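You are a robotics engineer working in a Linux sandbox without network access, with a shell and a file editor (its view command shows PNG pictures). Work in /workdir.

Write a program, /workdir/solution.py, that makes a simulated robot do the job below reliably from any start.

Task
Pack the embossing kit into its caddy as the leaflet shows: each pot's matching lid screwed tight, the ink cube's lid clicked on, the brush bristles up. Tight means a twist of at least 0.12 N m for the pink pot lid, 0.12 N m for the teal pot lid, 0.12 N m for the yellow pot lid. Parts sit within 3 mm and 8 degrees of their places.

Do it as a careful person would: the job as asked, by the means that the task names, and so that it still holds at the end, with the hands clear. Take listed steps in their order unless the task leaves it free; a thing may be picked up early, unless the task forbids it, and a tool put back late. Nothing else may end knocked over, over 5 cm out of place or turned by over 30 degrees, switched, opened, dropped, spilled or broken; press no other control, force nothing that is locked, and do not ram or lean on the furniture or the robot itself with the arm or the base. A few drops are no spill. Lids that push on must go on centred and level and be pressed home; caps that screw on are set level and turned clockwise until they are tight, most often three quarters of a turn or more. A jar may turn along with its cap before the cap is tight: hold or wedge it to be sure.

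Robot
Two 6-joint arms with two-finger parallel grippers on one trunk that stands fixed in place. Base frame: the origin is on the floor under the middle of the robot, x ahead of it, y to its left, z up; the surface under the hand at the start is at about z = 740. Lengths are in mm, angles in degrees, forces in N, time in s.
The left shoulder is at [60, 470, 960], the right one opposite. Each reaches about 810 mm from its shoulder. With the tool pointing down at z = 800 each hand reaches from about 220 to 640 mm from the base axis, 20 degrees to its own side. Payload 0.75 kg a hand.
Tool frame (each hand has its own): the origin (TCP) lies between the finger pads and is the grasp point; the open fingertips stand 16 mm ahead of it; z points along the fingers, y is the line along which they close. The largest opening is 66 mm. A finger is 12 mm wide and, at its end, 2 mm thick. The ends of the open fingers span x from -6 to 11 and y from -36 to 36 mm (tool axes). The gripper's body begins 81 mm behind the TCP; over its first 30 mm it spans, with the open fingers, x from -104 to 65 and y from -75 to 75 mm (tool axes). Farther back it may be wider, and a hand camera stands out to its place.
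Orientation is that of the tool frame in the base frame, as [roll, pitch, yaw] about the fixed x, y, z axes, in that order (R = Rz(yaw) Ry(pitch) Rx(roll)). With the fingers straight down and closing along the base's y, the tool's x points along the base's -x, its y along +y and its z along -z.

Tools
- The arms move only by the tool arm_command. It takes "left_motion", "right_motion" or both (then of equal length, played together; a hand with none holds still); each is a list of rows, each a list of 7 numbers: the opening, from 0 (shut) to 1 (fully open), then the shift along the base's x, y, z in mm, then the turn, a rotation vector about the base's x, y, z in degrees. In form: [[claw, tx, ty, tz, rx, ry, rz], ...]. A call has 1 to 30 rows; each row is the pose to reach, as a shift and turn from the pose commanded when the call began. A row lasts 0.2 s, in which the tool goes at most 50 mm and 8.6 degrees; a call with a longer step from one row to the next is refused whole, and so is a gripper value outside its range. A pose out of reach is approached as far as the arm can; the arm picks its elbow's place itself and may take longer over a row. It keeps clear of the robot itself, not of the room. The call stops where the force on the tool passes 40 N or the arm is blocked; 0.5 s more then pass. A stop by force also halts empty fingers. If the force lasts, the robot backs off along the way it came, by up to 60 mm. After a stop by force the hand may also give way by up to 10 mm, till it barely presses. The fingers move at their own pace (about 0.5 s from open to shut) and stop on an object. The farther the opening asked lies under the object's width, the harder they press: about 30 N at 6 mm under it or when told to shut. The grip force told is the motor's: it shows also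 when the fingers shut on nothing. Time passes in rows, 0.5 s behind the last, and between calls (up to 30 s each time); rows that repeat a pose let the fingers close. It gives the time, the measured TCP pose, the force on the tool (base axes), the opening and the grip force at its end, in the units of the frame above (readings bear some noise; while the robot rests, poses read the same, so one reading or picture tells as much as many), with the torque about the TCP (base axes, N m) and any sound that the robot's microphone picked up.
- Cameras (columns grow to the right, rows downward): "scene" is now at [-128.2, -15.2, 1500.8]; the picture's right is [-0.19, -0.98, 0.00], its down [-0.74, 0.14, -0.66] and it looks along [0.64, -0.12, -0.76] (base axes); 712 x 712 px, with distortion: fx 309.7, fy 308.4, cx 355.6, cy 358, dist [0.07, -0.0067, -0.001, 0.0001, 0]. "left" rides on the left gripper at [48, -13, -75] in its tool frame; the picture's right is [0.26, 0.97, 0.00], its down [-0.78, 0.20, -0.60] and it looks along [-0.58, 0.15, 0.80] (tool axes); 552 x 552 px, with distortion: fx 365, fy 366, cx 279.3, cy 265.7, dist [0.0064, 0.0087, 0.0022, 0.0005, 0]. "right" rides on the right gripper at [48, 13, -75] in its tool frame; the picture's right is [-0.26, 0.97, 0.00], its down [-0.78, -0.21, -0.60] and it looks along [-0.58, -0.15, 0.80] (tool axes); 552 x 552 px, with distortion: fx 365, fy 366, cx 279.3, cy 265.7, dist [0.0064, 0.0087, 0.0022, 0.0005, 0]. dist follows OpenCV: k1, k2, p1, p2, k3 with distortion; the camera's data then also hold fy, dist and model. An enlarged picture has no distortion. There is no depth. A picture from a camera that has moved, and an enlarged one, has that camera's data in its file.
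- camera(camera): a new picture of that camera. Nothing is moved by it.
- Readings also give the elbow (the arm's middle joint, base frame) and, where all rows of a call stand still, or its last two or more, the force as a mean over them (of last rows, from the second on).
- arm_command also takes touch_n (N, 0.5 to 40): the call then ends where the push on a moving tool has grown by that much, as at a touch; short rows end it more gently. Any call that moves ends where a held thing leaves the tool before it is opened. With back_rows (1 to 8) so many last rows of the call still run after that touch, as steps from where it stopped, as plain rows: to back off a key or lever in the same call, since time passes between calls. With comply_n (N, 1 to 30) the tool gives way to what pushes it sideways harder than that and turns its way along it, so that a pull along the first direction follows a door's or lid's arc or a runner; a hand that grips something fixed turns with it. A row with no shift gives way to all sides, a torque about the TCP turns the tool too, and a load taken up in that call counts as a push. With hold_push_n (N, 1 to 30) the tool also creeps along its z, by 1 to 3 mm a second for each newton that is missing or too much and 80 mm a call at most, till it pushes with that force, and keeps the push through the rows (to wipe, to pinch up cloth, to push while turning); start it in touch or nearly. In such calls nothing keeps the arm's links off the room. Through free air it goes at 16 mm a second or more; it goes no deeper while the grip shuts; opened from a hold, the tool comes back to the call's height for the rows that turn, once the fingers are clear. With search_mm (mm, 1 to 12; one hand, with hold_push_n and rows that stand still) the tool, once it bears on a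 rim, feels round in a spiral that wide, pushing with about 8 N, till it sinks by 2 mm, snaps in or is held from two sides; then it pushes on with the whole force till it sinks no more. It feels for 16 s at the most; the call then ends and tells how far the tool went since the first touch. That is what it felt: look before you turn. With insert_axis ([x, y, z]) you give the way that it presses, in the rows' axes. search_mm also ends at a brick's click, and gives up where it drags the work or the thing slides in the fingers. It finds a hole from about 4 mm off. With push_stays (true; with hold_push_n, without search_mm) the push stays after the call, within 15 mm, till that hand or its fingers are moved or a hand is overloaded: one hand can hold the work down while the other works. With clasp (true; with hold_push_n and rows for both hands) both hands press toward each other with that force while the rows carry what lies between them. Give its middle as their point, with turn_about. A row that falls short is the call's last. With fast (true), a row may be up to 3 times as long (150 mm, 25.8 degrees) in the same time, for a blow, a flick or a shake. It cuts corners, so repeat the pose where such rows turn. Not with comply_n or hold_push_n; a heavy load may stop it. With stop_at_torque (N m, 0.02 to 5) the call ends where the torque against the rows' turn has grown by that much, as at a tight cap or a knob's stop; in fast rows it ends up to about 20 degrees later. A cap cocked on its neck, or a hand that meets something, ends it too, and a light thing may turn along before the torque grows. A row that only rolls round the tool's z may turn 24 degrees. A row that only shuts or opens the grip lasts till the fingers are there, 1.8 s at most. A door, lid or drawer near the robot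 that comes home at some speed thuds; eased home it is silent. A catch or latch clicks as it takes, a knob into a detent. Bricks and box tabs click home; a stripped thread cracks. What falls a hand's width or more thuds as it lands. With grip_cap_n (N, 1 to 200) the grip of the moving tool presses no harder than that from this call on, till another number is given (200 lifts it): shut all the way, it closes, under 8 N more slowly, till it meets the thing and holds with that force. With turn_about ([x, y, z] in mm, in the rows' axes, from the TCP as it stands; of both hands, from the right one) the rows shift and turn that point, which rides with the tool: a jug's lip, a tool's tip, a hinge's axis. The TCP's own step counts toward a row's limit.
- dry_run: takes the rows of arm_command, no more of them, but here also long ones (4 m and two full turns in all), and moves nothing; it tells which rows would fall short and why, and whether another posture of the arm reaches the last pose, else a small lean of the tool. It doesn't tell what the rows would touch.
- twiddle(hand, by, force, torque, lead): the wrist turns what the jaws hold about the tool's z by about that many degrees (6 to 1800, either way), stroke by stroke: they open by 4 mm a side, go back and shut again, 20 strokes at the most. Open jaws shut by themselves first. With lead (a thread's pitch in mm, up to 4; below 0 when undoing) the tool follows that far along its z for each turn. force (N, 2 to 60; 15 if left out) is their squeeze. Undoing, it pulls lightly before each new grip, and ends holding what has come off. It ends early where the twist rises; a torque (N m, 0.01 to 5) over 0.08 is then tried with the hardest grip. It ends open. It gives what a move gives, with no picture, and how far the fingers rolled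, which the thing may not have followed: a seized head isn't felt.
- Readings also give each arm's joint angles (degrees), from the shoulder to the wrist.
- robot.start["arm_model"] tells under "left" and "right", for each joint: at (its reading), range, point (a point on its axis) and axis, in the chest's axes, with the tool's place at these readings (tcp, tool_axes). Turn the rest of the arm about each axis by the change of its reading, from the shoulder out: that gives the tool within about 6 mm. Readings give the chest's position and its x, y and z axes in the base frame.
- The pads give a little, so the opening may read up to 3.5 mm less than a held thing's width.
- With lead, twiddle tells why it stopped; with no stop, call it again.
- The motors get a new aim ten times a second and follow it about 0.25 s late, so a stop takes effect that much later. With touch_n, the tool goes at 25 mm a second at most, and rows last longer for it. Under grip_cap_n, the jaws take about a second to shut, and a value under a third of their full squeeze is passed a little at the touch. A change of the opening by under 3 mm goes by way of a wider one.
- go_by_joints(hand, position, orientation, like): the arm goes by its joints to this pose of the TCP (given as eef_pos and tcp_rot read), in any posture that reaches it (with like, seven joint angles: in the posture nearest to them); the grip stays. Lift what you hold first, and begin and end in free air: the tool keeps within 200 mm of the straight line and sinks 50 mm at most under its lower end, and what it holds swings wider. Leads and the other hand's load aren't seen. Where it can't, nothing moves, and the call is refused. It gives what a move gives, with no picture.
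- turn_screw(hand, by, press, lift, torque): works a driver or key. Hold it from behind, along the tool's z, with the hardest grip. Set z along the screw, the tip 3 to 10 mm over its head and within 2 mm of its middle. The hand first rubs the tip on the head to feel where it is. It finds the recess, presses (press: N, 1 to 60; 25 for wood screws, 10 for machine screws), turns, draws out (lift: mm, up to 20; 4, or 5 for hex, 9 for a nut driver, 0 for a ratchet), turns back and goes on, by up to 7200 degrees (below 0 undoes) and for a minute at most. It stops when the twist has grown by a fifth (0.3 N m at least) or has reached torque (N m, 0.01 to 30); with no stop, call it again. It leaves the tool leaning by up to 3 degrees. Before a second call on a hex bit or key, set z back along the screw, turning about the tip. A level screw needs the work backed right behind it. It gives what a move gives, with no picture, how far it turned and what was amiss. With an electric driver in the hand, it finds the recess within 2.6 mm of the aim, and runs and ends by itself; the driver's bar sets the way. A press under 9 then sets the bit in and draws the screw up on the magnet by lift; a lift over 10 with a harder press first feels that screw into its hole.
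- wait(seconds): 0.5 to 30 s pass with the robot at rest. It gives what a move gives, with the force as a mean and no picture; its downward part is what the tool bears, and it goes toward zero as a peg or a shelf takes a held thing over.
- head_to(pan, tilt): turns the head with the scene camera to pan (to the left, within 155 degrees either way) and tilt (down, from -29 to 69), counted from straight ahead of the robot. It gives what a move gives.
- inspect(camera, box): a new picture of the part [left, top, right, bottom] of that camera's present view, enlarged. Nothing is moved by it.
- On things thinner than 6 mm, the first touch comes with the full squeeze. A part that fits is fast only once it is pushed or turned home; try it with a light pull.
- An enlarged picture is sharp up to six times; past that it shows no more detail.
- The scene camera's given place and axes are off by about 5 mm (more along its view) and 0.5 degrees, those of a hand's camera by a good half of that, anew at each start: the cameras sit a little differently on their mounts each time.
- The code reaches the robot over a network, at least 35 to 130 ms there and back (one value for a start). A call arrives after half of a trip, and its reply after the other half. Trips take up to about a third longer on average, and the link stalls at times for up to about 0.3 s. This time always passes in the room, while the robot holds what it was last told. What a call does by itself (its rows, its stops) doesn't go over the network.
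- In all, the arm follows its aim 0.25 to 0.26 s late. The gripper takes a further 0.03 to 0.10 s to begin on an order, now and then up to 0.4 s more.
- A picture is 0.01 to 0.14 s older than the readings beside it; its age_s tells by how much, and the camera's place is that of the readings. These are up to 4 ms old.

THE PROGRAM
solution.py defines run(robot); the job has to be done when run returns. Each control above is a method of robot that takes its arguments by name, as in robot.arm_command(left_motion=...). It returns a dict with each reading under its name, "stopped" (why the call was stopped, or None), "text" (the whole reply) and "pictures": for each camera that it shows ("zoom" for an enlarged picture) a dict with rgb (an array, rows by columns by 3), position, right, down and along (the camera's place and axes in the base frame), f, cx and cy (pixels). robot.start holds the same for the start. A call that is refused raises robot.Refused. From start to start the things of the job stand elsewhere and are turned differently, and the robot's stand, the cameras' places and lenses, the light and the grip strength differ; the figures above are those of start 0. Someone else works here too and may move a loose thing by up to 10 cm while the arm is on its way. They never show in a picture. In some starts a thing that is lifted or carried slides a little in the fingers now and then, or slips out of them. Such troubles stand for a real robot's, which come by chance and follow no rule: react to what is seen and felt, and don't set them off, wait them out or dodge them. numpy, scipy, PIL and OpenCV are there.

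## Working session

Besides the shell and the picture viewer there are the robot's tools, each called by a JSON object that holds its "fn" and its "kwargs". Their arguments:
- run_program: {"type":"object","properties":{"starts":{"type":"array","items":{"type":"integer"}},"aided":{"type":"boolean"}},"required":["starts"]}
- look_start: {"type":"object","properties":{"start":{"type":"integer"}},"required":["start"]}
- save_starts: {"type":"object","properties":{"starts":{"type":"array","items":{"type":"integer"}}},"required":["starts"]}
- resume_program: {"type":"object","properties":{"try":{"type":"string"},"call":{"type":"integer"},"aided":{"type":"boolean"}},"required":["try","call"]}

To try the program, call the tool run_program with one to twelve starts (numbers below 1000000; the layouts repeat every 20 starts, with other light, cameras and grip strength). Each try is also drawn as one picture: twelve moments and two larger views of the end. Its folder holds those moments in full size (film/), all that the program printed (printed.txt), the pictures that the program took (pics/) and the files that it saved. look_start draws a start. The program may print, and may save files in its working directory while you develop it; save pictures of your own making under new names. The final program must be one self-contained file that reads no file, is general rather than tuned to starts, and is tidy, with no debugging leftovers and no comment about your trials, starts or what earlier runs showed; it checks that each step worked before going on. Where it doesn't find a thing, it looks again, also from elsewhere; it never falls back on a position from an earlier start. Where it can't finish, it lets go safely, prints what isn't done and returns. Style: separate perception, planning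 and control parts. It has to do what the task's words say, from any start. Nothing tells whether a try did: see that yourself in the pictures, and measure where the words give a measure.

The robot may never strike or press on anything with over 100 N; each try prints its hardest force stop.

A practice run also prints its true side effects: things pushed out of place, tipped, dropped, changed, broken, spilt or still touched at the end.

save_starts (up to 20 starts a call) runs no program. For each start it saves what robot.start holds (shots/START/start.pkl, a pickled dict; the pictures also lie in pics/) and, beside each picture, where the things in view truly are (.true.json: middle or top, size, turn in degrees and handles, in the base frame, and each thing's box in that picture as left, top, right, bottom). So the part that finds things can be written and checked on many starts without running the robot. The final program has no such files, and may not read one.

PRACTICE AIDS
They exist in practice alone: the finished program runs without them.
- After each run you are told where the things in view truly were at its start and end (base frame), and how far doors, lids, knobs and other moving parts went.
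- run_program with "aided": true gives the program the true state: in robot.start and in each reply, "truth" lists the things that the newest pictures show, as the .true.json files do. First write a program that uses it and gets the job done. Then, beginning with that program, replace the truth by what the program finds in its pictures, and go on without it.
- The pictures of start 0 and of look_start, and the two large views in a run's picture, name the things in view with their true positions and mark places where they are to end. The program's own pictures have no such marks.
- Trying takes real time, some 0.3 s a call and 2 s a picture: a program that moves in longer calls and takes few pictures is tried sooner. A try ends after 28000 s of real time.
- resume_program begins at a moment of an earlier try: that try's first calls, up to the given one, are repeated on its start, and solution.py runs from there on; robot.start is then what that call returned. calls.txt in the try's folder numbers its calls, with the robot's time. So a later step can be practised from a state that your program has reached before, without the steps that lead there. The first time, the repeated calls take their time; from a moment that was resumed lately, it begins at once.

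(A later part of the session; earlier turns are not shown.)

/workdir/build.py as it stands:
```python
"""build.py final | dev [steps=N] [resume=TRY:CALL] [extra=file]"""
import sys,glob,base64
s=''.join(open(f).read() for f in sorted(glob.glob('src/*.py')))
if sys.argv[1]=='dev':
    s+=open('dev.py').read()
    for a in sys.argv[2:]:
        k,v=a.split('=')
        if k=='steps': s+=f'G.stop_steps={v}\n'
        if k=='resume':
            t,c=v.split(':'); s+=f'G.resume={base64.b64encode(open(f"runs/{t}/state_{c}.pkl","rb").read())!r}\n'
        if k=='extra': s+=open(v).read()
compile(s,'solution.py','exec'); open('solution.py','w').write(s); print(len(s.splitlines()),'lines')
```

```bash
cd /workdir && cat src/d_views.py
```

```text
# ---------------------------------------------------------------- perception: fitting things to pictures

BOARD_RGB = np.array([136, 150, 152])
FOUND = 0.5         # the least quality of a fit that is believed


class View:
    """A picture with its lens, its colours balanced, and the believed pose of its camera."""

    def __init__(self, picture, frame, gain=np.ones(3)):
        self.rgb = cv2.GaussianBlur((picture["rgb"] * gain).astype(np.float32), (0, 0), 0.8)
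        self.focal = np.array([picture["f"], picture.get("fy", picture["f"])])
        self.centre = np.array([picture["cx"], picture["cy"]])
        self.dist = picture.get("dist")
        self.frame, self.gain = frame, gain
        self.tones, self.colours = np.log(self.rgb + 30), self.name_colours()

    @property
    def eye(self):
        return self.frame[:3, 3]

    def name_colours(self):
        red, green, blue = cv2.split(self.rgb)
        overexposed = red > 248 * self.gain[0]
        red = np.where(overexposed, np.maximum(red, 1.13 * green), red)
        hue, vivid, bright = cv2.split(cv2.cvtColor(cv2.merge([red, green, blue]), cv2.COLOR_RGB2HSV))
        rules = [(bright < 0.5, UNSEEN),
                 ((hue > 280) & (hue < 356) & (vivid > 0.22) & (bright > 50), PINK),
                 ((hue > 160) & (hue < 205) & (vivid > 0.3) & (bright > 28), TEAL),
                 ((hue > 35) & (hue < 70) & (vivid > np.interp(hue, [35, 42, 50], [0.68, 0.46, 0.3]))
                  & (bright > 50), YELLOW),
                 ((hue < 24) & (vivid > 0.33) & (bright > 115), RED),
                 (((hue > 350) | (hue < 25)) & (vivid > 0.33) & (bright > 30), BROWN),
                 ((hue < 20) & (vivid > 0.18) & (bright > 60) & (bright < 150), BROWN),
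                 ((bright < 50) | (bright < 90) & (vivid < 0.25), BLACK),
                 ((hue < 55) & (vivid > 0.22), WOOD),
                 ((hue > 120) & (hue < 240) & (vivid > 0.04) & (bright < 185), SLATE),
                 ((vivid < 0.22) & (bright > 170), WHITE),
                 (vivid < 0.22, GREY)]
        return np.select(*zip(*rules), OTHER).astype(np.uint8)

    def pixels(self, points):
        local = apply(inverse(self.frame), points)
        xy = np.clip(local[..., :2] / np.maximum(local[..., 2:], 1.0), -9, 9)
        if self.dist is not None:
            x, y = xy[..., 0], xy[..., 1]
            k1, k2, p1, p2, k3 = self.dist
            r2 = np.minimum(x * x + y * y, 3.0)
            radial = 1 + r2 * (k1 + r2 * (k2 + r2 * k3))
            xy = np.stack([x * radial + 2 * p1 * x * y + p2 * (r2 + 2 * x * x),
                           y * radial + 2 * p2 * x * y + p1 * (r2 + 2 * y * y)], -1)
        return xy * self.focal + self.centre

    def scale(self, point):
        """Pixels per millimetre at a point."""
        return self.focal[0] / max(apply(inverse(self.frame), point)[2], 30)

    def moved(self, frame, shift, plane):
        """The frame moved in a plane (two columns) so that its picture shifts by so many pixels."""
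        slopes = self.pixels(frame[:3, 3] + plane.T) - self.pixels(frame[:3, 3])
        return nudged(frame, plane @ np.linalg.lstsq(slopes.T, shift, rcond=None)[0])

    def tones_at(self, pixels):
        return cv2.remap(self.tones, pixels.astype(np.float32), None, cv2.INTER_LINEAR)

    def rgb_at(self, points):
        """The colours of those of the points that are in view."""
        pixels = self.pixels(points)[None].astype(np.float32)
        return cv2.remap(self.rgb, pixels, None, cv2.INTER_NEAREST)[self.colours_at(pixels) != UNSEEN]

    def colours_at(self, pixels):
        return cv2.remap(self.colours, pixels.astype(np.float32), None, cv2.INTER_NEAREST, borderValue=UNSEEN)

    def placed(self, frame):
        view = copy.copy(self)
        view.frame = frame
        return view

    def without_black(self):
        view = copy.copy(self)
        view.colours = np.where(self.colours == BLACK, UNSEEN, self.colours).astype(np.uint8)
        return view

    def without(self, clouds, margin=1):
        """The same view with whatever lies within these clouds of points left out."""
        view = copy.copy(self)
        view.colours = self.colours.copy()
        for points in clouds:
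            outline = cv2.convexHull(self.pixels(points).astype(np.int32))
            cv2.fillConvexPoly(view.colours, outline, UNSEEN)
            cv2.polylines(view.colours, [outline], True, UNSEEN, int(2 * margin))
        return view


def spread_of(shift, turn_angle):
    """Covariance of a pose from standard deviations along and about the three axes."""
    return np.diag(np.r_[np.broadcast_to(shift, 3), np.broadcast_to(turn_angle, 3)].astype(float) ** 2)


def spread_along(step):
    step = np.r_[step, np.zeros(6 - len(step))]
    return np.outer(step, step)


def fuse(frame, spread, other, other_spread):
    """Two estimates of a pose made into one."""
    trust = spread @ np.linalg.inv(spread + other_spread)
    return nudged(frame, trust @ step_between(frame, other))


def edge_pixels(view, frame, edges):
    """Where the samples fall in the picture, and their inward normals there."""
    at = view.pixels(apply(frame, edges[:, :3]))
    along = view.pixels(apply(frame, edges[:, :3] + 0.2 * edges[:, 3:6])) - at
    inward = view.pixels(apply(frame, edges[:, :3] + 0.2 * edges[:, 6:9])) - at
    normal = unit(np.c_[-along[:, 1], along[:, 0]])
    return at, normal * np.sign(np.sum(normal * inward, 1))[:, None]


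def edge_contrast(view, edges, at, normal, reach):
    """Relative rise of each sample's colour mix across the given pixels (samples x places x 2)."""
    inner, outer = at + reach * normal[:, None], at - reach * normal[:, None]
    change = view.tones_at(inner) - view.tones_at(outer)
    rise = np.maximum(change @ edges[:, 9:12, None].astype(np.float32), 0)[..., 0]
    any_change = ~edges[:, 9:12].any(1)
    rise[any_change] = np.sqrt(change[any_change] ** 2 @ BRIGHTER)
    seen = (view.colours_at(inner) != UNSEEN) & (view.colours_at(outer) != UNSEEN)
    return seen * rise, seen


def shifts_within(radius, stride):
    ticks = np.arange(-int(radius / stride), int(radius / stride) + 1) * stride
    return np.stack(np.meshgrid(ticks, ticks), -1).reshape(-1, 2)


def edge_match(view, frame, edges, shifts, stride):
    """Per shift, how well the picture's edges bear out the samples (-0.25 to 0.75)."""
    at, normal = edge_pixels(view, frame, edges)
    rise, seen = edge_contrast(view, edges, at[:, None] + shifts, normal, stride * 0.9)
    return edges[:, 12] @ (rise ** 2 / (rise ** 2 + 0.2 ** 2) - 0.25 * seen) / edges[:, 12].sum()


def best_shifted(view, frames, edges, radius):
    """Of some poses, each shifted across the picture, the one whose edges match best."""
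    stride = max(2.0, radius / 12)
    shifts = shifts_within(radius, stride)
    scores = np.array([edge_match(view, frame, edges, shifts, stride) for frame in frames])
    which, shift = np.unravel_index(np.argmax(scores), scores.shape)
    return view.moved(frames[which], shifts[shift], view.frame[:3, :2])


def edge_equations(view, frame, edges, width):
    """Per sample: how a step of the pose moves it, how far the picture's edge lies from it, and how sure that is."""
    at, normal = edge_pixels(view, frame, edges)
    offsets = np.linspace(-2.5, 2.5, 21) * width
    rise, seen = edge_contrast(view, edges, at[:, None] + offsets[:, None] * normal[:, None], normal,
                               max(1.0, width / 3))
    pull = rise ** 4 * np.exp(-0.5 * (offsets / width) ** 2)
    miss = pull @ offsets / (pull.sum(1) + 1e-12)
    peak = pull.max(1) ** 0.5
    visible = seen[:, 6:15].all(1)
    sure = peak / (peak + 0.04 ** 2) * visible / (1 + (miss / (0.7 * width)) ** 4)
    # The edges that weigh most lie on glossy tops, where glare may wipe them out.
    visible &= (sure > 0.5) | (edges[:, 12] <= 1) | (view.colours_at(at[None])[0] != WHITE)
    points = apply(frame, edges[:, :3])
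    slopes = np.sum((view.pixels(points[:, None] + 0.1 * np.eye(3)) - at[:, None]) * normal[:, None], 2) / 0.1
    return np.c_[slopes, np.radians(np.cross(points - frame[:3, 3], slopes))], miss, sure, visible


class Fit:
    """A pose fitted to a picture: its covariance and the share of the expected edges that were found."""

    def __init__(self, frame, spread=None, support=0.0):
        self.frame, self.spread, self.support = frame, spread, support
        self.likeness = self.shown = 0.0        # how well the colours agree, and the share that is in view
        self.doubt = self.credit = 0.0          # how far it would float, and how usual its attitude is

    @property
    def quality(self):
        return (self.support + min(self.likeness, 2 * self.support)) / 2 * min(1.0, 0.5 + self.shown) - self.doubt

    @property
    def merit(self):
        return self.quality + self.credit * (self.quality > FOUND)


def fit_edges(view, outline, frame, expected, freedom, width):
    """Move an outline onto the picture's edges, searching ever more narrowly."""
    restraint = np.linalg.inv(freedom)
    for width in [*np.geomspace(max(width, 2), 2, 2 + int(np.log2(max(width, 2)))), 2]:
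        edges = outline(frame)
        if len(edges) < 12:
            return Fit(frame)
        for _ in range(4):
            slopes, miss, sure, visible = edge_equations(view, frame, edges, width)
            weight = sure * edges[:, 12] / width ** 2
            information = slopes.T @ (slopes * weight[:, None]) + restraint
            push = slopes.T @ (weight * miss) + restraint @ step_between(frame, expected)
            frame = nudged(frame, np.linalg.solve(information, push))
    spread = np.linalg.inv(information) + spread_of(0.2, 0.15)
    return Fit(frame, spread, (sure > 0.5) @ edges[:, 12] / (visible @ edges[:, 12] + 2))


def colour_match(view, thing, frame, skin, shifts):
    """Per shift, how well the picture's colours bear out the thing (-1 to 1), and the share that is in view."""
    points = apply(frame, skin[:, :3])
    weight = np.sum(unit(view.eye - points) * (skin[:, 3:6] @ frame[:3, :3].T), 1) * (skin[:, 6] != OTHER)
    weight /= weight.sum() + 1e-9
    seen = view.colours_at(view.pixels(points)[:, None] + shifts)
    outline = view.pixels(apply(frame, thing.cage))
    around = outline[np.argmax(outline @ COMPASS.T, 0)] + COMPASS * view.scale(frame[:3, 3]) * (1 + thing.radius / 10)
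    around = np.vstack([around, (around + np.roll(around, 1, 0)) / 2])
    spill = np.mean(view.colours_at(around[:, None] + shifts) == thing.colour, 0)
    return weight @ BEARS_OUT[skin[:, 6:].astype(int), seen] - 0.7 * spill, weight @ (seen != UNSEEN)


def in_view(view, frame, rows, others):
    """The rows whose points are not hidden behind other things."""
    way = unit(view.eye - frame[:3, 3])
    reach = np.linalg.norm(rows[:, :3], axis=1).max(initial=0)
    for other in others:
        if np.linalg.norm(np.cross(other.frame[:3, 3] - frame[:3, 3], way)) < reach + other.radius:
            rows = rows[~other.blocks(apply(frame, rows[:, :3]), view.eye)]
    return rows


def fit_thing(view, thing, frame, others, leeway, freedom=spread_of(12, 12), variants=(), width=12):
    """Fit a thing that lies within some millimetres of a pose, or of variants of it, and judge the fit."""
    def outline(at):
        return in_view(view, frame, thing.edges(apply(inverse(at), view.eye)), others)

    radius, edges = leeway * view.scale(frame[:3, 3]), outline(frame)
    if len(edges) < 12:
        return Fit(frame)
    start = best_shifted(view, [frame, *variants], edges, radius)
    fit = fit_edges(view, outline, start, pose(frame[:3, 3], start[:3, :3]), freedom, min(radius / 2, width))
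    whole = thing.skin(apply(inverse(fit.frame), view.eye))
    skin = in_view(view, frame, whole, others)
    if fit.spread is None or len(skin) < 5:
        return Fit(frame)
    match, shown = colour_match(view, thing, fit.frame, skin, np.zeros((1, 2)))
    fit.likeness, fit.shown = match[0] / max(shown[0], 0.1), shown[0] * len(skin) / len(whole)
    fit.spread += spread_along((fit.frame[:3, 3] - view.eye) * 0.4 / thing.breadth) + spread_of(0, 15 / thing.radius)
    return fit


def by_its_hollow(view, frame):
    """A screw lid's pose or that turned over, by whether the view shows its hollow."""
    facing = frame[:3, 2] @ unit(view.eye - frame[:3, 3])
    top_seen, hollow_seen = (frame, frame @ pose(rotation=turn(X * 180)))[::1 if facing > 0 else -1]
    at, normal = edge_pixels(view, hollow_seen, LID_HOLLOW)
    darker, seen = edge_contrast(view, LID_HOLLOW, at[:, None], normal, 1.3 * view.scale(frame[:3, 3]))
    if abs(facing) < 0.3 or seen.mean() < 0.5:
        return frame
    return hollow_seen if np.median(darker[seen]) > (0.25 if facing > 0 else 0.12) else top_seen


def likely_poses(view, thing, attitudes, spots, cell, count=6):
    """The poses in the cells round some spots at which the picture suits the thing best."""
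    found = []
    for spot in spots:
        middle = spot + Z * thing.height / 4
        stride = 0.075 * cell * view.scale(middle)
        shifts = shifts_within(8.5 * stride, stride)
        if np.mean(view.colours_at(view.pixels(middle) + shifts[None]) == thing.colour) < 0.02:
            continue
        for attitude in attitudes:
            frame = thing.resting(spot, attitude)
            eye = apply(inverse(frame), view.eye)
            skin = thing.skin(eye)
            match = colour_match(view, thing, frame, skin[::1 + len(skin) // 200], shifts)[0]
            if match.max() < -0.5:
                break
            if match.max() > 0:
                near = shifts[match > 0]
                match = match[match > 0] + 2 * edge_match(view, frame, thing.edges(eye), near, stride)
                found.append((match.max(), frame, near[np.argmax(match)]))
    found.sort(key=lambda entry: -entry[0])
    poses = []
    for _, frame, shift in found[:60]:
        frame = view.moved(frame, shift, np.eye(3)[:, :2])
        if all(np.linalg.norm(step_between(frame, other)) > 25 for other in poses):
            poses.append(frame)
    return poses[:count]
```

```bash
cd /workdir && cp -r src src_bak_061 && python build.py final && cp solution.py old/final_062.py && grep -n -i -E "truth|debug|trial|pickle|open\(|start [0-9]|run [0-9]" solution.py
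```

```text
2055 lines
```

{"fn": "run_program", "kwargs": {"starts": [140,141,142,143,144,145,146,147,148,149,150,151]}}

```text
start 140: the program ran to its end; ended at 1892 s after 831 calls; force stops 0; side effects: none; picture: runs/062_start140/film.png
truly, at the start (base frame, mm): kit caddy middle [472.0, -134.0, 760.0], turned 99.0 degrees; pink powder pot middle [307.0, 110.0, 773.0], turned -56.0 degrees; teal powder pot middle [303.0, -217.0, 773.0], turned -38.0 degrees; yellow powder pot middle [448.0, 270.0, 760.0], turned 178.0 degrees; mini ink cube middle [299.0, -58.0, 763.0], turned -96.0 degrees; dusting brush middle [419.0, -449.0, 803.0], turned 90.0 degrees; pink pot lid middle [359.0, -332.0, 755.0], turned 106.0 degrees; teal pot lid middle [488.0, -438.0, 755.0], turned 179.0 degrees; yellow pot lid middle [495.0, 22.0, 755.0], turned -12.0 degrees; ink cube lid middle [341.0, -436.0, 755.0], turned 53.0 degrees; brush stand middle [419.0, -449.0, 760.0], turned -90.0 degrees; embossing kit project board middle [404.0, -134.0, 744.0], turned -90.0 degrees; teal t-shirt middle [609.0, -628.0, 776.0], its own corners (two of the hem, then the upper outer ends) [[605.0, -549.0, 745.0], [613.0, -621.0, 745.0], [511.0, -677.0, 745.0], [686.0, -573.0, 745.0]], the middle of its top edge [586.0, -712.0, 749.0], 20% lying open; shirt basket middle [600.0, -625.0, 765.0], turned -180.0 degrees; embossing kit leaflet middle [704.0, -85.0, 873.0], turned -85.0 degrees
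truly, at the end (base frame, mm): kit caddy middle [467.0, -126.0, 760.0], turned 100.0 degrees; pink powder pot middle [450.0, -199.0, 780.0], turned -110.0 degrees; teal powder pot middle [436.0, -131.0, 780.0], turned -121.0 degrees; yellow powder pot middle [495.0, 21.0, 773.0], turned -96.0 degrees; mini ink cube middle [506.0, -155.0, 770.0], turned -170.0 degrees; dusting brush middle [487.0, -50.0, 805.0], turned 38.0 degrees; pink pot lid middle [450.0, -199.0, 801.0], turned -80.0 degrees; teal pot lid middle [436.0, -131.0, 801.0], turned 59.0 degrees; yellow pot lid middle [495.0, 21.0, 798.0], turned -11.0 degrees; ink cube lid middle [506.0, -155.0, 784.0], turned -169.0 degrees; brush stand middle [417.0, -449.0, 760.0], turned -90.0 degrees
Setback: the teal pot does not go in
Setback: the yellow lid does not go in
Setback: the yellow pot is not where it was
Setback: the yellow pot is not where it was
Setback: the yellow lid does not go in
Setback: the yellow lid does not go in
Setback: the yellow pot is not where it was
Setback: the yellow pot is not where it was
Setback: the yellow pot is not where it was
Setback: the yellow pot is not where it was
Setback: the yellow pot is not where it was
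Setback: the yellow pot is not where it was
Setback: the yellow pot is not where it was
Setback: the yellow pot is not where it was
Setback: the yellow pot is not where it was
Setback: the yellow pot is not where it was
Setback: the yellow pot is not where it was
Not done: yellow pot, yellow lid.

start 141: the program ran to its end; ended at 1301 s after 734 calls; force stops 0; side effects: none; picture: runs/062_start141/film.png
truly, at the start (base frame, mm): kit caddy middle [459.0, 54.0, 760.0], turned 4.0 degrees; pink powder pot middle [584.0, 243.0, 773.0], turned -89.0 degrees; teal powder pot middle [371.0, 289.0, 773.0], turned -95.0 degrees; yellow powder pot middle [512.0, 383.0, 760.0], turned 1.0 degrees; mini ink cube middle [398.0, 224.0, 763.0], turned 40.0 degrees; dusting brush middle [470.0, -340.0, 803.0], turned 90.0 degrees; pink pot lid middle [472.0, -91.0, 755.0], turned 0.0 degrees; teal pot lid middle [366.0, -206.0, 755.0], turned 89.0 degrees; yellow pot lid middle [501.0, -241.0, 755.0], turned 62.0 degrees; ink cube lid middle [534.0, -328.0, 755.0], turned 155.0 degrees; embossing kit project board middle [455.0, -25.0, 744.0], turned -90.0 degrees; brush stand middle [470.0, -340.0, 760.0], turned -90.0 degrees
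truly, at the end (base frame, mm): kit caddy middle [459.0, 56.0, 760.0], turned 4.0 degrees; pink powder pot middle [386.0, 82.0, 780.0], turned 146.0 degrees; teal powder pot middle [456.0, 87.0, 780.0], turned 152.0 degrees; yellow powder pot middle [526.0, 92.0, 780.0], turned 78.0 degrees; mini ink cube middle [426.0, 22.0, 770.0], turned 4.0 degrees; dusting brush middle [531.0, 29.0, 805.0], turned -167.0 degrees; pink pot lid middle [386.0, 82.0, 801.0], turned -122.0 degrees; teal pot lid middle [456.0, 87.0, 801.0], turned -6.0 degrees; yellow pot lid middle [526.0, 92.0, 801.0], turned -54.0 degrees; ink cube lid middle [426.0, 22.0, 784.0], turned 94.0 degrees; brush stand middle [469.0, -340.0, 760.0], turned -90.0 degrees
Setback: the brush does not go in
Setback: the brush does not go in
The kit is packed.

start 142: the program ran to its end; ended at 1288 s after 720 calls; force stops 0; side effects: none; picture: runs/062_start142/film.png
truly, at the start (base frame, mm): kit caddy middle [483.0, -167.0, 760.0], turned 81.0 degrees; pink powder pot middle [276.0, -46.0, 773.0], turned -147.0 degrees; teal powder pot middle [457.0, 7.0, 773.0], turned -83.0 degrees; yellow powder pot middle [532.0, 113.0, 773.0], turned -118.0 degrees; mini ink cube middle [422.0, 119.0, 763.0], turned -54.0 degrees; dusting brush middle [420.0, -490.0, 803.0], turned 90.0 degrees; pink pot lid middle [503.0, -464.0, 755.0], turned -14.0 degrees; teal pot lid middle [310.0, -156.0, 755.0], turned -25.0 degrees; yellow pot lid middle [299.0, -291.0, 755.0], turned -78.0 degrees; ink cube lid middle [288.0, -471.0, 755.0], turned 103.0 degrees; embossing kit project board middle [405.0, -175.0, 744.0], turned -90.0 degrees; brush stand middle [420.0, -490.0, 760.0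], turned -90.0 degrees; embossing kit leaflet middle [711.0, -164.0, 873.0], turned -82.0 degrees
truly, at the end (base frame, mm): kit caddy middle [481.0, -166.0, 760.0], turned 81.0 degrees; pink powder pot middle [439.0, -231.0, 780.0], turned 117.0 degrees; teal powder pot middle [450.0, -162.0, 780.0], turned 104.0 degrees; yellow powder pot middle [462.0, -93.0, 780.0], turned 156.0 degrees; mini ink cube middle [508.0, -207.0, 770.0], turned -99.0 degrees; dusting brush middle [525.0, -103.0, 805.0], turned -157.0 degrees; pink pot lid middle [439.0, -231.0, 801.0], turned -171.0 degrees; teal pot lid middle [450.0, -162.0, 801.0], turned 136.0 degrees; yellow pot lid middle [462.0, -93.0, 801.0], turned -1.0 degrees; ink cube lid middle [508.0, -207.0, 784.0], turned 81.0 degrees; brush stand middle [419.0, -490.0, 760.0], turned -90.0 degrees; embossing kit project board middle [405.0, -175.0, 744.0], turned -90.0 degrees
Setback: the pink pot is not where it was
The kit is packed.

start 143: the program ran to its end; ended at 1192 s after 653 calls; force stops 0; side effects: none; picture: runs/062_start143/film.png
truly, at the start (base frame, mm): kit caddy middle [463.0, 40.0, 760.0], turned 92.0 degrees; pink powder pot middle [421.0, 282.0, 773.0], turned 116.0 degrees; teal powder pot middle [613.0, 256.0, 768.0], turned 171.0 degrees; yellow powder pot middle [525.0, 392.0, 764.0], turned 125.0 degrees; mini ink cube middle [328.0, 83.0, 763.0], turned -83.0 degrees; dusting brush middle [472.0, -319.0, 803.0], turned 91.0 degrees; pink pot lid middle [581.0, -110.0, 755.0], turned 73.0 degrees; teal pot lid middle [423.0, -413.0, 746.0], turned 50.0 degrees; yellow pot lid middle [360.0, -260.0, 755.0], turned 91.0 degrees; ink cube lid middle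 [581.0, -223.0, 755.0], turned -106.0 degrees; brush stand middle [472.0, -319.0, 760.0], turned -89.0 degrees; embossing kit project board middle [451.0, -4.0, 744.0], turned -89.0 degrees; embossing kit leaflet middle [752.0, -98.0, 873.0], turned -90.0 degrees
truly, at the end (base frame, mm): kit caddy middle [461.0, 44.0, 760.0], turned 91.0 degrees; pink powder pot middle [431.0, -27.0, 780.0], turned 86.0 degrees; teal powder pot middle [430.0, 44.0, 780.0], turned 108.0 degrees; yellow powder pot middle [428.0, 114.0, 780.0], turned 4.0 degrees; mini ink cube middle [495.0, 10.0, 770.0], turned -89.0 degrees; dusting brush middle [492.0, 115.0, 805.0], turned 53.0 degrees; pink pot lid middle [431.0, -27.0, 801.0], turned -53.0 degrees; teal pot lid middle [430.0, 44.0, 801.0], turned -177.0 degrees; yellow pot lid middle [428.0, 114.0, 801.0], turned 53.0 degrees; ink cube lid middle [495.0, 10.0, 784.0], turned -178.0 degrees; brush stand middle [474.0, -318.0, 760.0], turned -89.0 degrees
Setback: the pink pot is not where it was
The kit is packed.

start 144: the program ran to its end; ended at 1333 s after 752 calls; force stops 0; side effects: none; picture: runs/062_start144/film.png
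truly, at the start (base frame, mm): kit caddy middle [389.0, 7.0, 760.0], turned -18.0 degrees; pink powder pot middle [346.0, 259.0, 773.0], turned 163.0 degrees; teal powder pot middle [358.0, 142.0, 773.0], turned 0.0 degrees; yellow powder pot middle [467.0, 197.0, 773.0], turned -110.0 degrees; mini ink cube middle [554.0, -46.0, 763.0], turned 76.0 degrees; dusting brush middle [464.0, -339.0, 803.0], turned 92.0 degrees; pink pot lid middle [551.0, 33.0, 755.0], turned -102.0 degrees; teal pot lid middle [574.0, -119.0, 755.0], turned -108.0 degrees; yellow pot lid middle [369.0, -168.0, 755.0], turned 82.0 degrees; ink cube lid middle [331.0, -293.0, 755.0], turned -100.0 degrees; embossing kit project board middle [436.0, -25.0, 744.0], turned -88.0 degrees; brush stand middle [464.0, -339.0, 760.0], turned -88.0 degrees; embossing kit leaflet middle [744.0, -95.0, 873.0], turned -87.0 degrees
truly, at the end (base frame, mm): kit caddy middle [389.0, 6.0, 760.0], turned -18.0 degrees; pink powder pot middle [333.0, 57.0, 780.0], turned 51.0 degrees; teal powder pot middle [399.0, 34.0, 780.0], turned -99.0 degrees; yellow powder pot middle [465.0, 14.0, 780.0], turned 75.0 degrees; mini ink cube middle [345.0, -16.0, 770.0], turned -18.0 degrees; dusting brush middle [445.0, -48.0, 805.0], turned 178.0 degrees; pink pot lid middle [333.0, 57.0, 801.0], turned -5.0 degrees; teal pot lid middle [399.0, 34.0, 801.0], turned 79.0 degrees; yellow pot lid middle [465.0, 14.0, 801.0], turned -18.0 degrees; ink cube lid middle [345.0, -16.0, 784.0], turned -18.0 degrees; brush stand middle [463.0, -339.0, 760.0], turned -88.0 degrees
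The kit is packed.

start 145: the program ran to its end; ended at 1274 s after 707 calls; force stops 0; side effects: none; picture: runs/062_start145/film.png
truly, at the start (base frame, mm): kit caddy middle [413.0, -88.0, 760.0], turned -34.0 degrees; pink powder pot middle [415.0, 210.0, 773.0], turned 125.0 degrees; teal powder pot middle [397.0, 69.0, 773.0], turned 107.0 degrees; yellow powder pot middle [289.0, 164.0, 773.0], turned -66.0 degrees; mini ink cube middle [510.0, 206.0, 763.0], turned 116.0 degrees; dusting brush middle [420.0, -390.0, 803.0], turned 90.0 degrees; pink pot lid middle [465.0, -240.0, 755.0], turned 90.0 degrees; teal pot lid middle [337.0, -388.0, 755.0], turned 180.0 degrees; yellow pot lid middle [274.0, -304.0, 755.0], turned 133.0 degrees; ink cube lid middle [366.0, -455.0, 751.0], turned 103.0 degrees; embossing kit project board middle [405.0, -75.0, 744.0], turned -90.0 degrees; embossing kit leaflet middle [711.0, -32.0, 873.0], turned -92.0 degrees; brush stand middle [420.0, -390.0, 760.0], turned -90.0 degrees
truly, at the end (base frame, mm): kit caddy middle [411.0, -82.0, 760.0], turned -34.0 degrees; pink powder pot middle [370.0, -18.0, 780.0], turned 80.0 degrees; teal powder pot middle [428.0, -57.0, 780.0], turned -14.0 degrees; yellow powder pot middle [486.0, -95.0, 780.0], turned 125.0 degrees; mini ink cube middle [362.0, -90.0, 770.0], turned -124.0 degrees; dusting brush middle [450.0, -148.0, 805.0], turned -133.0 degrees; pink pot lid middle [370.0, -18.0, 801.0], turned -39.0 degrees; teal pot lid middle [428.0, -57.0, 801.0], turned -66.0 degrees; yellow pot lid middle [486.0, -95.0, 801.0], turned -135.0 degrees; ink cube lid middle [362.0, -90.0, 784.0], turned -124.0 degrees; brush stand middle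 [419.0, -391.0, 760.0], turned -90.0 degrees; teal t-shirt middle [609.0, -578.0, 776.0], its own corners (two of the hem, then the upper outer ends) [[605.0, -499.0, 745.0], [613.0, -571.0, 745.0], [511.0, -627.0, 745.0], [686.0, -523.0, 745.0]], the middle of its top edge [586.0, -662.0, 749.0], 20% lying open; shirt basket middle [600.0, -575.0, 765.0], turned -180.0 degrees
Setback: the yellow pot is not where it was
Setback: the yellow pot is not where it was
The kit is packed.

start 146: the program ran to its end; ended at 1304 s after 752 calls; force stops 0; side effects: none; picture: runs/062_start146/film.png
truly, at the start (base frame, mm): kit caddy middle [532.0, -91.0, 760.0], turned 106.0 degrees; pink powder pot middle [496.0, 233.0, 773.0], turned -97.0 degrees; teal powder pot middle [394.0, -41.0, 773.0], turned -9.0 degrees; yellow powder pot middle [622.0, 186.0, 773.0], turned -110.0 degrees; mini ink cube middle [509.0, 160.0, 763.0], turned -107.0 degrees; dusting brush middle [488.0, -436.0, 803.0], turned 88.0 degrees; pink pot lid middle [524.0, -354.0, 755.0], turned -118.0 degrees; teal pot lid middle [405.0, -462.0, 755.0], turned -41.0 degrees; yellow pot lid middle [580.0, -438.0, 755.0], turned -155.0 degrees; ink cube lid middle [381.0, -269.0, 755.0], turned -168.0 degrees; embossing kit project board middle [485.0, -121.0, 744.0], turned -92.0 degrees; brush stand middle [488.0, -436.0, 760.0], turned -92.0 degrees; embossing kit leaflet middle [772.0, -53.0, 873.0], turned -89.0 degrees
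truly, at the end (base frame, mm): kit caddy middle [529.0, -93.0, 760.0], turned 105.0 degrees; pink powder pot middle [519.0, -169.0, 780.0], turned 94.0 degrees; teal powder pot middle [499.0, -101.0, 780.0], turned -101.0 degrees; yellow powder pot middle [481.0, -34.0, 780.0], turned 79.0 degrees; mini ink cube middle [571.0, -118.0, 770.0], turned -165.0 degrees; dusting brush middle [542.0, -16.0, 805.0], turned -164.0 degrees; pink pot lid middle [519.0, -169.0, 801.0], turned 67.0 degrees; teal pot lid middle [499.0, -101.0, 801.0], turned -152.0 degrees; yellow pot lid middle [481.0, -34.0, 801.0], turned -62.0 degrees; ink cube lid middle [571.0, -118.0, 784.0], turned -75.0 degrees; brush stand middle [487.0, -436.0, 760.0], turned -92.0 degrees
The kit is packed.

start 147: the program ran to its end; ended at 2255 s after 1033 calls; force stops 0; side effects: none; picture: runs/062_start147/film.png
truly, at the start (base frame, mm): kit caddy middle [441.0, -21.0, 760.0], turned 153.0 degrees; pink powder pot middle [577.0, 166.0, 773.0], turned 43.0 degrees; teal powder pot middle [322.0, 183.0, 773.0], turned 145.0 degrees; yellow powder pot middle [432.0, 280.0, 773.0], turned 70.0 degrees; mini ink cube middle [619.0, 253.0, 760.0], turned -85.0 degrees; dusting brush middle [470.0, -340.0, 803.0], turned 90.0 degrees; pink pot lid middle [471.0, -269.0, 755.0], turned 163.0 degrees; teal pot lid middle [400.0, -225.0, 755.0], turned -142.0 degrees; yellow pot lid middle [587.0, -226.0, 755.0], turned -100.0 degrees; ink cube lid middle [459.0, -414.0, 746.0], turned 150.0 degrees; brush stand middle [470.0, -340.0, 760.0], turned -90.0 degrees; embossing kit project board middle [455.0, -25.0, 744.0], turned -90.0 degrees
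truly, at the end (base frame, mm): kit caddy middle [438.0, -19.0, 760.0], turned 152.0 degrees; pink powder pot middle [485.0, -80.0, 780.0], turned -30.0 degrees; teal powder pot middle [424.0, -47.0, 780.0], turned -59.0 degrees; yellow powder pot middle [361.0, -13.0, 780.0], turned -55.0 degrees; mini ink cube middle [485.0, -7.0, 770.0], turned -118.0 degrees; dusting brush middle [392.0, 43.0, 805.0], turned -177.0 degrees; pink pot lid middle [485.0, -80.0, 801.0], turned -25.0 degrees; teal pot lid middle [424.0, -47.0, 801.0], turned 38.0 degrees; yellow pot lid middle [361.0, -13.0, 801.0], turned 98.0 degrees; ink cube lid middle [484.0, -7.0, 785.0], turned 152.0 degrees; brush stand middle [468.0, -340.0, 760.0], turned -90.0 degrees
Not done: brush.

start 148: the program ran to its end; ended at 1469 s after 875 calls; force stops 0; side effects: none; picture: runs/062_start148/film.png
truly, at the start (base frame, mm): kit caddy middle [501.0, -55.0, 760.0], turned -90.0 degrees; pink powder pot middle [344.0, -38.0, 773.0], turned -126.0 degrees; teal powder pot middle [403.0, 277.0, 773.0], turned 107.0 degrees; yellow powder pot middle [558.0, 274.0, 773.0], turned 51.0 degrees; mini ink cube middle [451.0, 210.0, 763.0], turned 37.0 degrees; dusting brush middle [484.0, -369.0, 803.0], turned 90.0 degrees; pink pot lid middle [501.0, -199.0, 755.0], turned 0.0 degrees; teal pot lid middle [478.0, -287.0, 755.0], turned -179.0 degrees; yellow pot lid middle [405.0, -245.0, 755.0], turned -159.0 degrees; ink cube lid middle [581.0, -366.0, 755.0], turned 154.0 degrees; embossing kit project board middle [469.0, -54.0, 744.0], turned -90.0 degrees
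truly, at the end (base frame, mm): kit caddy middle [503.0, -53.0, 760.0], turned -91.0 degrees; pink powder pot middle [534.0, 17.0, 780.0], turned 102.0 degrees; teal powder pot middle [534.0, -54.0, 780.0], turned 70.0 degrees; yellow powder pot middle [533.0, -124.0, 780.0], turned -115.0 degrees; mini ink cube middle [470.0, -17.0, 770.0], turned 179.0 degrees; dusting brush middle [469.0, -123.0, 805.0], turned 176.0 degrees; pink pot lid middle [534.0, 17.0, 801.0], turned 123.0 degrees; teal pot lid middle [534.0, -54.0, 801.0], turned 97.0 degrees; yellow pot lid middle [533.0, -124.0, 801.0], turned 93.0 degrees; ink cube lid middle [470.0, -17.0, 784.0], turned -2.0 degrees; brush stand middle [482.0, -370.0, 760.0], turned -90.0 degrees
The kit is packed.

start 149: the program ran to its end; ended at 1257 s after 739 calls; force stops 0; side effects: none; picture: runs/062_start149/film.png
truly, at the start (base frame, mm): kit caddy middle [437.0, -25.0, 760.0], turned -90.0 degrees; pink powder pot middle [511.0, 384.0, 760.0], turned 178.0 degrees; teal powder pot middle [434.0, 306.0, 773.0], turned -12.0 degrees; yellow powder pot middle [543.0, 239.0, 773.0], turned 176.0 degrees; mini ink cube middle [337.0, 240.0, 763.0], turned 159.0 degrees; dusting brush middle [420.0, -340.0, 803.0], turned 90.0 degrees; pink pot lid middle [282.0, -432.0, 746.0], turned -177.0 degrees; teal pot lid middle [313.0, -102.0, 755.0], turned 58.0 degrees; yellow pot lid middle [513.0, -276.0, 755.0], turned 35.0 degrees; ink cube lid middle [287.0, -232.0, 755.0], turned -71.0 degrees; embossing kit project board middle [405.0, -25.0, 744.0], turned -90.0 degrees; brush stand middle [420.0, -340.0, 760.0], turned -90.0 degrees; embossing kit leaflet middle [703.0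, -20.0, 873.0], turned -95.0 degrees; teal t-shirt middle [609.0, -528.0, 776.0], its own corners (two of the hem, then the upper outer ends) [[605.0, -449.0, 745.0], [613.0, -521.0, 745.0], [511.0, -577.0, 745.0], [686.0, -473.0, 745.0]], the middle of its top edge [586.0, -612.0, 749.0], 20% lying open
truly, at the end (base frame, mm): kit caddy middle [440.0, -22.0, 760.0], turned -90.0 degrees; pink powder pot middle [471.0, 48.0, 780.0], turned -16.0 degrees; teal powder pot middle [471.0, -23.0, 780.0], turned 25.0 degrees; yellow powder pot middle [471.0, -93.0, 780.0], turned 110.0 degrees; mini ink cube middle [408.0, 14.0, 770.0], turned 90.0 degrees; dusting brush middle [407.0, -92.0, 805.0], turned 88.0 degrees; pink pot lid middle [471.0, 48.0, 801.0], turned -168.0 degrees; teal pot lid middle [471.0, -23.0, 801.0], turned 150.0 degrees; yellow pot lid middle [471.0, -93.0, 801.0], turned -138.0 degrees; ink cube lid middle [408.0, 14.0, 784.0], turned 90.0 degrees; brush stand middle [419.0, -340.0, 760.0], turned -90.0 degrees; teal t-shirt middle [609.0, -528.0, 776.0], its own corners (two of the hem, then the upper outer ends) [[605.0, -449.0, 745.0], [613.0, -521.0, 745.0], [511.0, -577.0, 745.0], [686.0, -473.0, 745.0]], the middle of its top edge [586.0, -612.0, 749.0], 20% lying open; shirt basket middle [600.0, -525.0, 765.0], turned -180.0 degrees
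The kit is packed.

start 150: the program ran to its end; ended at 1431 s after 872 calls; force stops 0; side effects: none; picture: runs/062_start150/film.png
truly, at the start (base frame, mm): kit caddy middle [488.0, 63.0, 760.0], turned -110.0 degrees; pink powder pot middle [311.0, 185.0, 773.0], turned 157.0 degrees; teal powder pot middle [540.0, 349.0, 769.0], turned -69.0 degrees; yellow powder pot middle [508.0, 246.0, 773.0], turned -163.0 degrees; mini ink cube middle [417.0, 294.0, 763.0], turned 17.0 degrees; dusting brush middle [432.0, -338.0, 803.0], turned 87.0 degrees; pink pot lid middle [579.0, -309.0, 752.0], turned 132.0 degrees; teal pot lid middle [319.0, -13.0, 755.0], turned -51.0 degrees; yellow pot lid middle [323.0, -184.0, 755.0], turned -21.0 degrees; ink cube lid middle [309.0, -101.0, 755.0], turned -59.0 degrees; embossing kit project board middle [432.0, -22.0, 744.0], turned -93.0 degrees; brush stand middle [432.0, -338.0, 760.0], turned -93.0 degrees; embossing kit leaflet middle [732.0, -128.0, 873.0], turned -91.0 degrees
truly, at the end (base frame, mm): kit caddy middle [487.0, 64.0, 760.0], turned -111.0 degrees; pink powder pot middle [541.0, 118.0, 780.0], turned 22.0 degrees; teal powder pot middle [515.0, 53.0, 780.0], turned 109.0 degrees; yellow powder pot middle [491.0, -13.0, 780.0], turned 67.0 degrees; mini ink cube middle [469.0, 109.0, 770.0], turned -21.0 degrees; dusting brush middle [431.0, 10.0, 805.0], turned -176.0 degrees; pink pot lid middle [541.0, 118.0, 801.0], turned 19.0 degrees; teal pot lid middle [515.0, 53.0, 801.0], turned 114.0 degrees; yellow pot lid middle [491.0, -13.0, 801.0], turned -91.0 degrees; ink cube lid middle [469.0, 109.0, 784.0], turned -21.0 degrees; brush stand middle [431.0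, -338.0, 760.0], turned -93.0 degrees
The kit is packed.

start 151: the program ran to its end; ended at 1641 s after 1016 calls; force stops 0; side effects: none; picture: runs/062_start151/film.png
truly, at the start (base frame, mm): kit caddy middle [512.0, 22.0, 760.0], turned -90.0 degrees; pink powder pot middle [368.0, 97.0, 773.0], turned 22.0 degrees; teal powder pot middle [485.0, 169.0, 773.0], turned -90.0 degrees; yellow powder pot middle [494.0, 311.0, 773.0], turned -112.0 degrees; mini ink cube middle [402.0, 280.0, 763.0], turned 141.0 degrees; dusting brush middle [497.0, -293.0, 803.0], turned 90.0 degrees; pink pot lid middle [350.0, -92.0, 755.0], turned -33.0 degrees; teal pot lid middle [382.0, 24.0, 755.0], turned 134.0 degrees; yellow pot lid middle [413.0, -299.0, 755.0], turned 120.0 degrees; ink cube lid middle [619.0, -169.0, 755.0], turned -176.0 degrees; embossing kit project board middle [480.0, 22.0, 744.0], turned -90.0 degrees; brush stand middle [497.0, -293.0, 760.0], turned -90.0 degrees
truly, at the end (base frame, mm): kit caddy middle [517.0, 28.0, 760.0], turned -91.0 degrees; pink powder pot middle [548.0, 98.0, 780.0], turned -46.0 degrees; teal powder pot middle [547.0, 29.0, 780.0], turned -159.0 degrees; yellow powder pot middle [547.0, -43.0, 780.0], turned 104.0 degrees; mini ink cube middle [483.0, 65.0, 770.0], turned 89.0 degrees; dusting brush middle [482.0, -42.0, 805.0], turned 160.0 degrees; pink pot lid middle [548.0, 98.0, 801.0], turned 130.0 degrees; teal pot lid middle [547.0, 29.0, 801.0], turned -4.0 degrees; yellow pot lid middle [547.0, -43.0, 801.0], turned 127.0 degrees; ink cube lid middle [483.0, 65.0, 784.0], turned -90.0 degrees; brush stand middle [493.0, -296.0, 760.0], turned -89.0 degrees
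The kit is packed.
```

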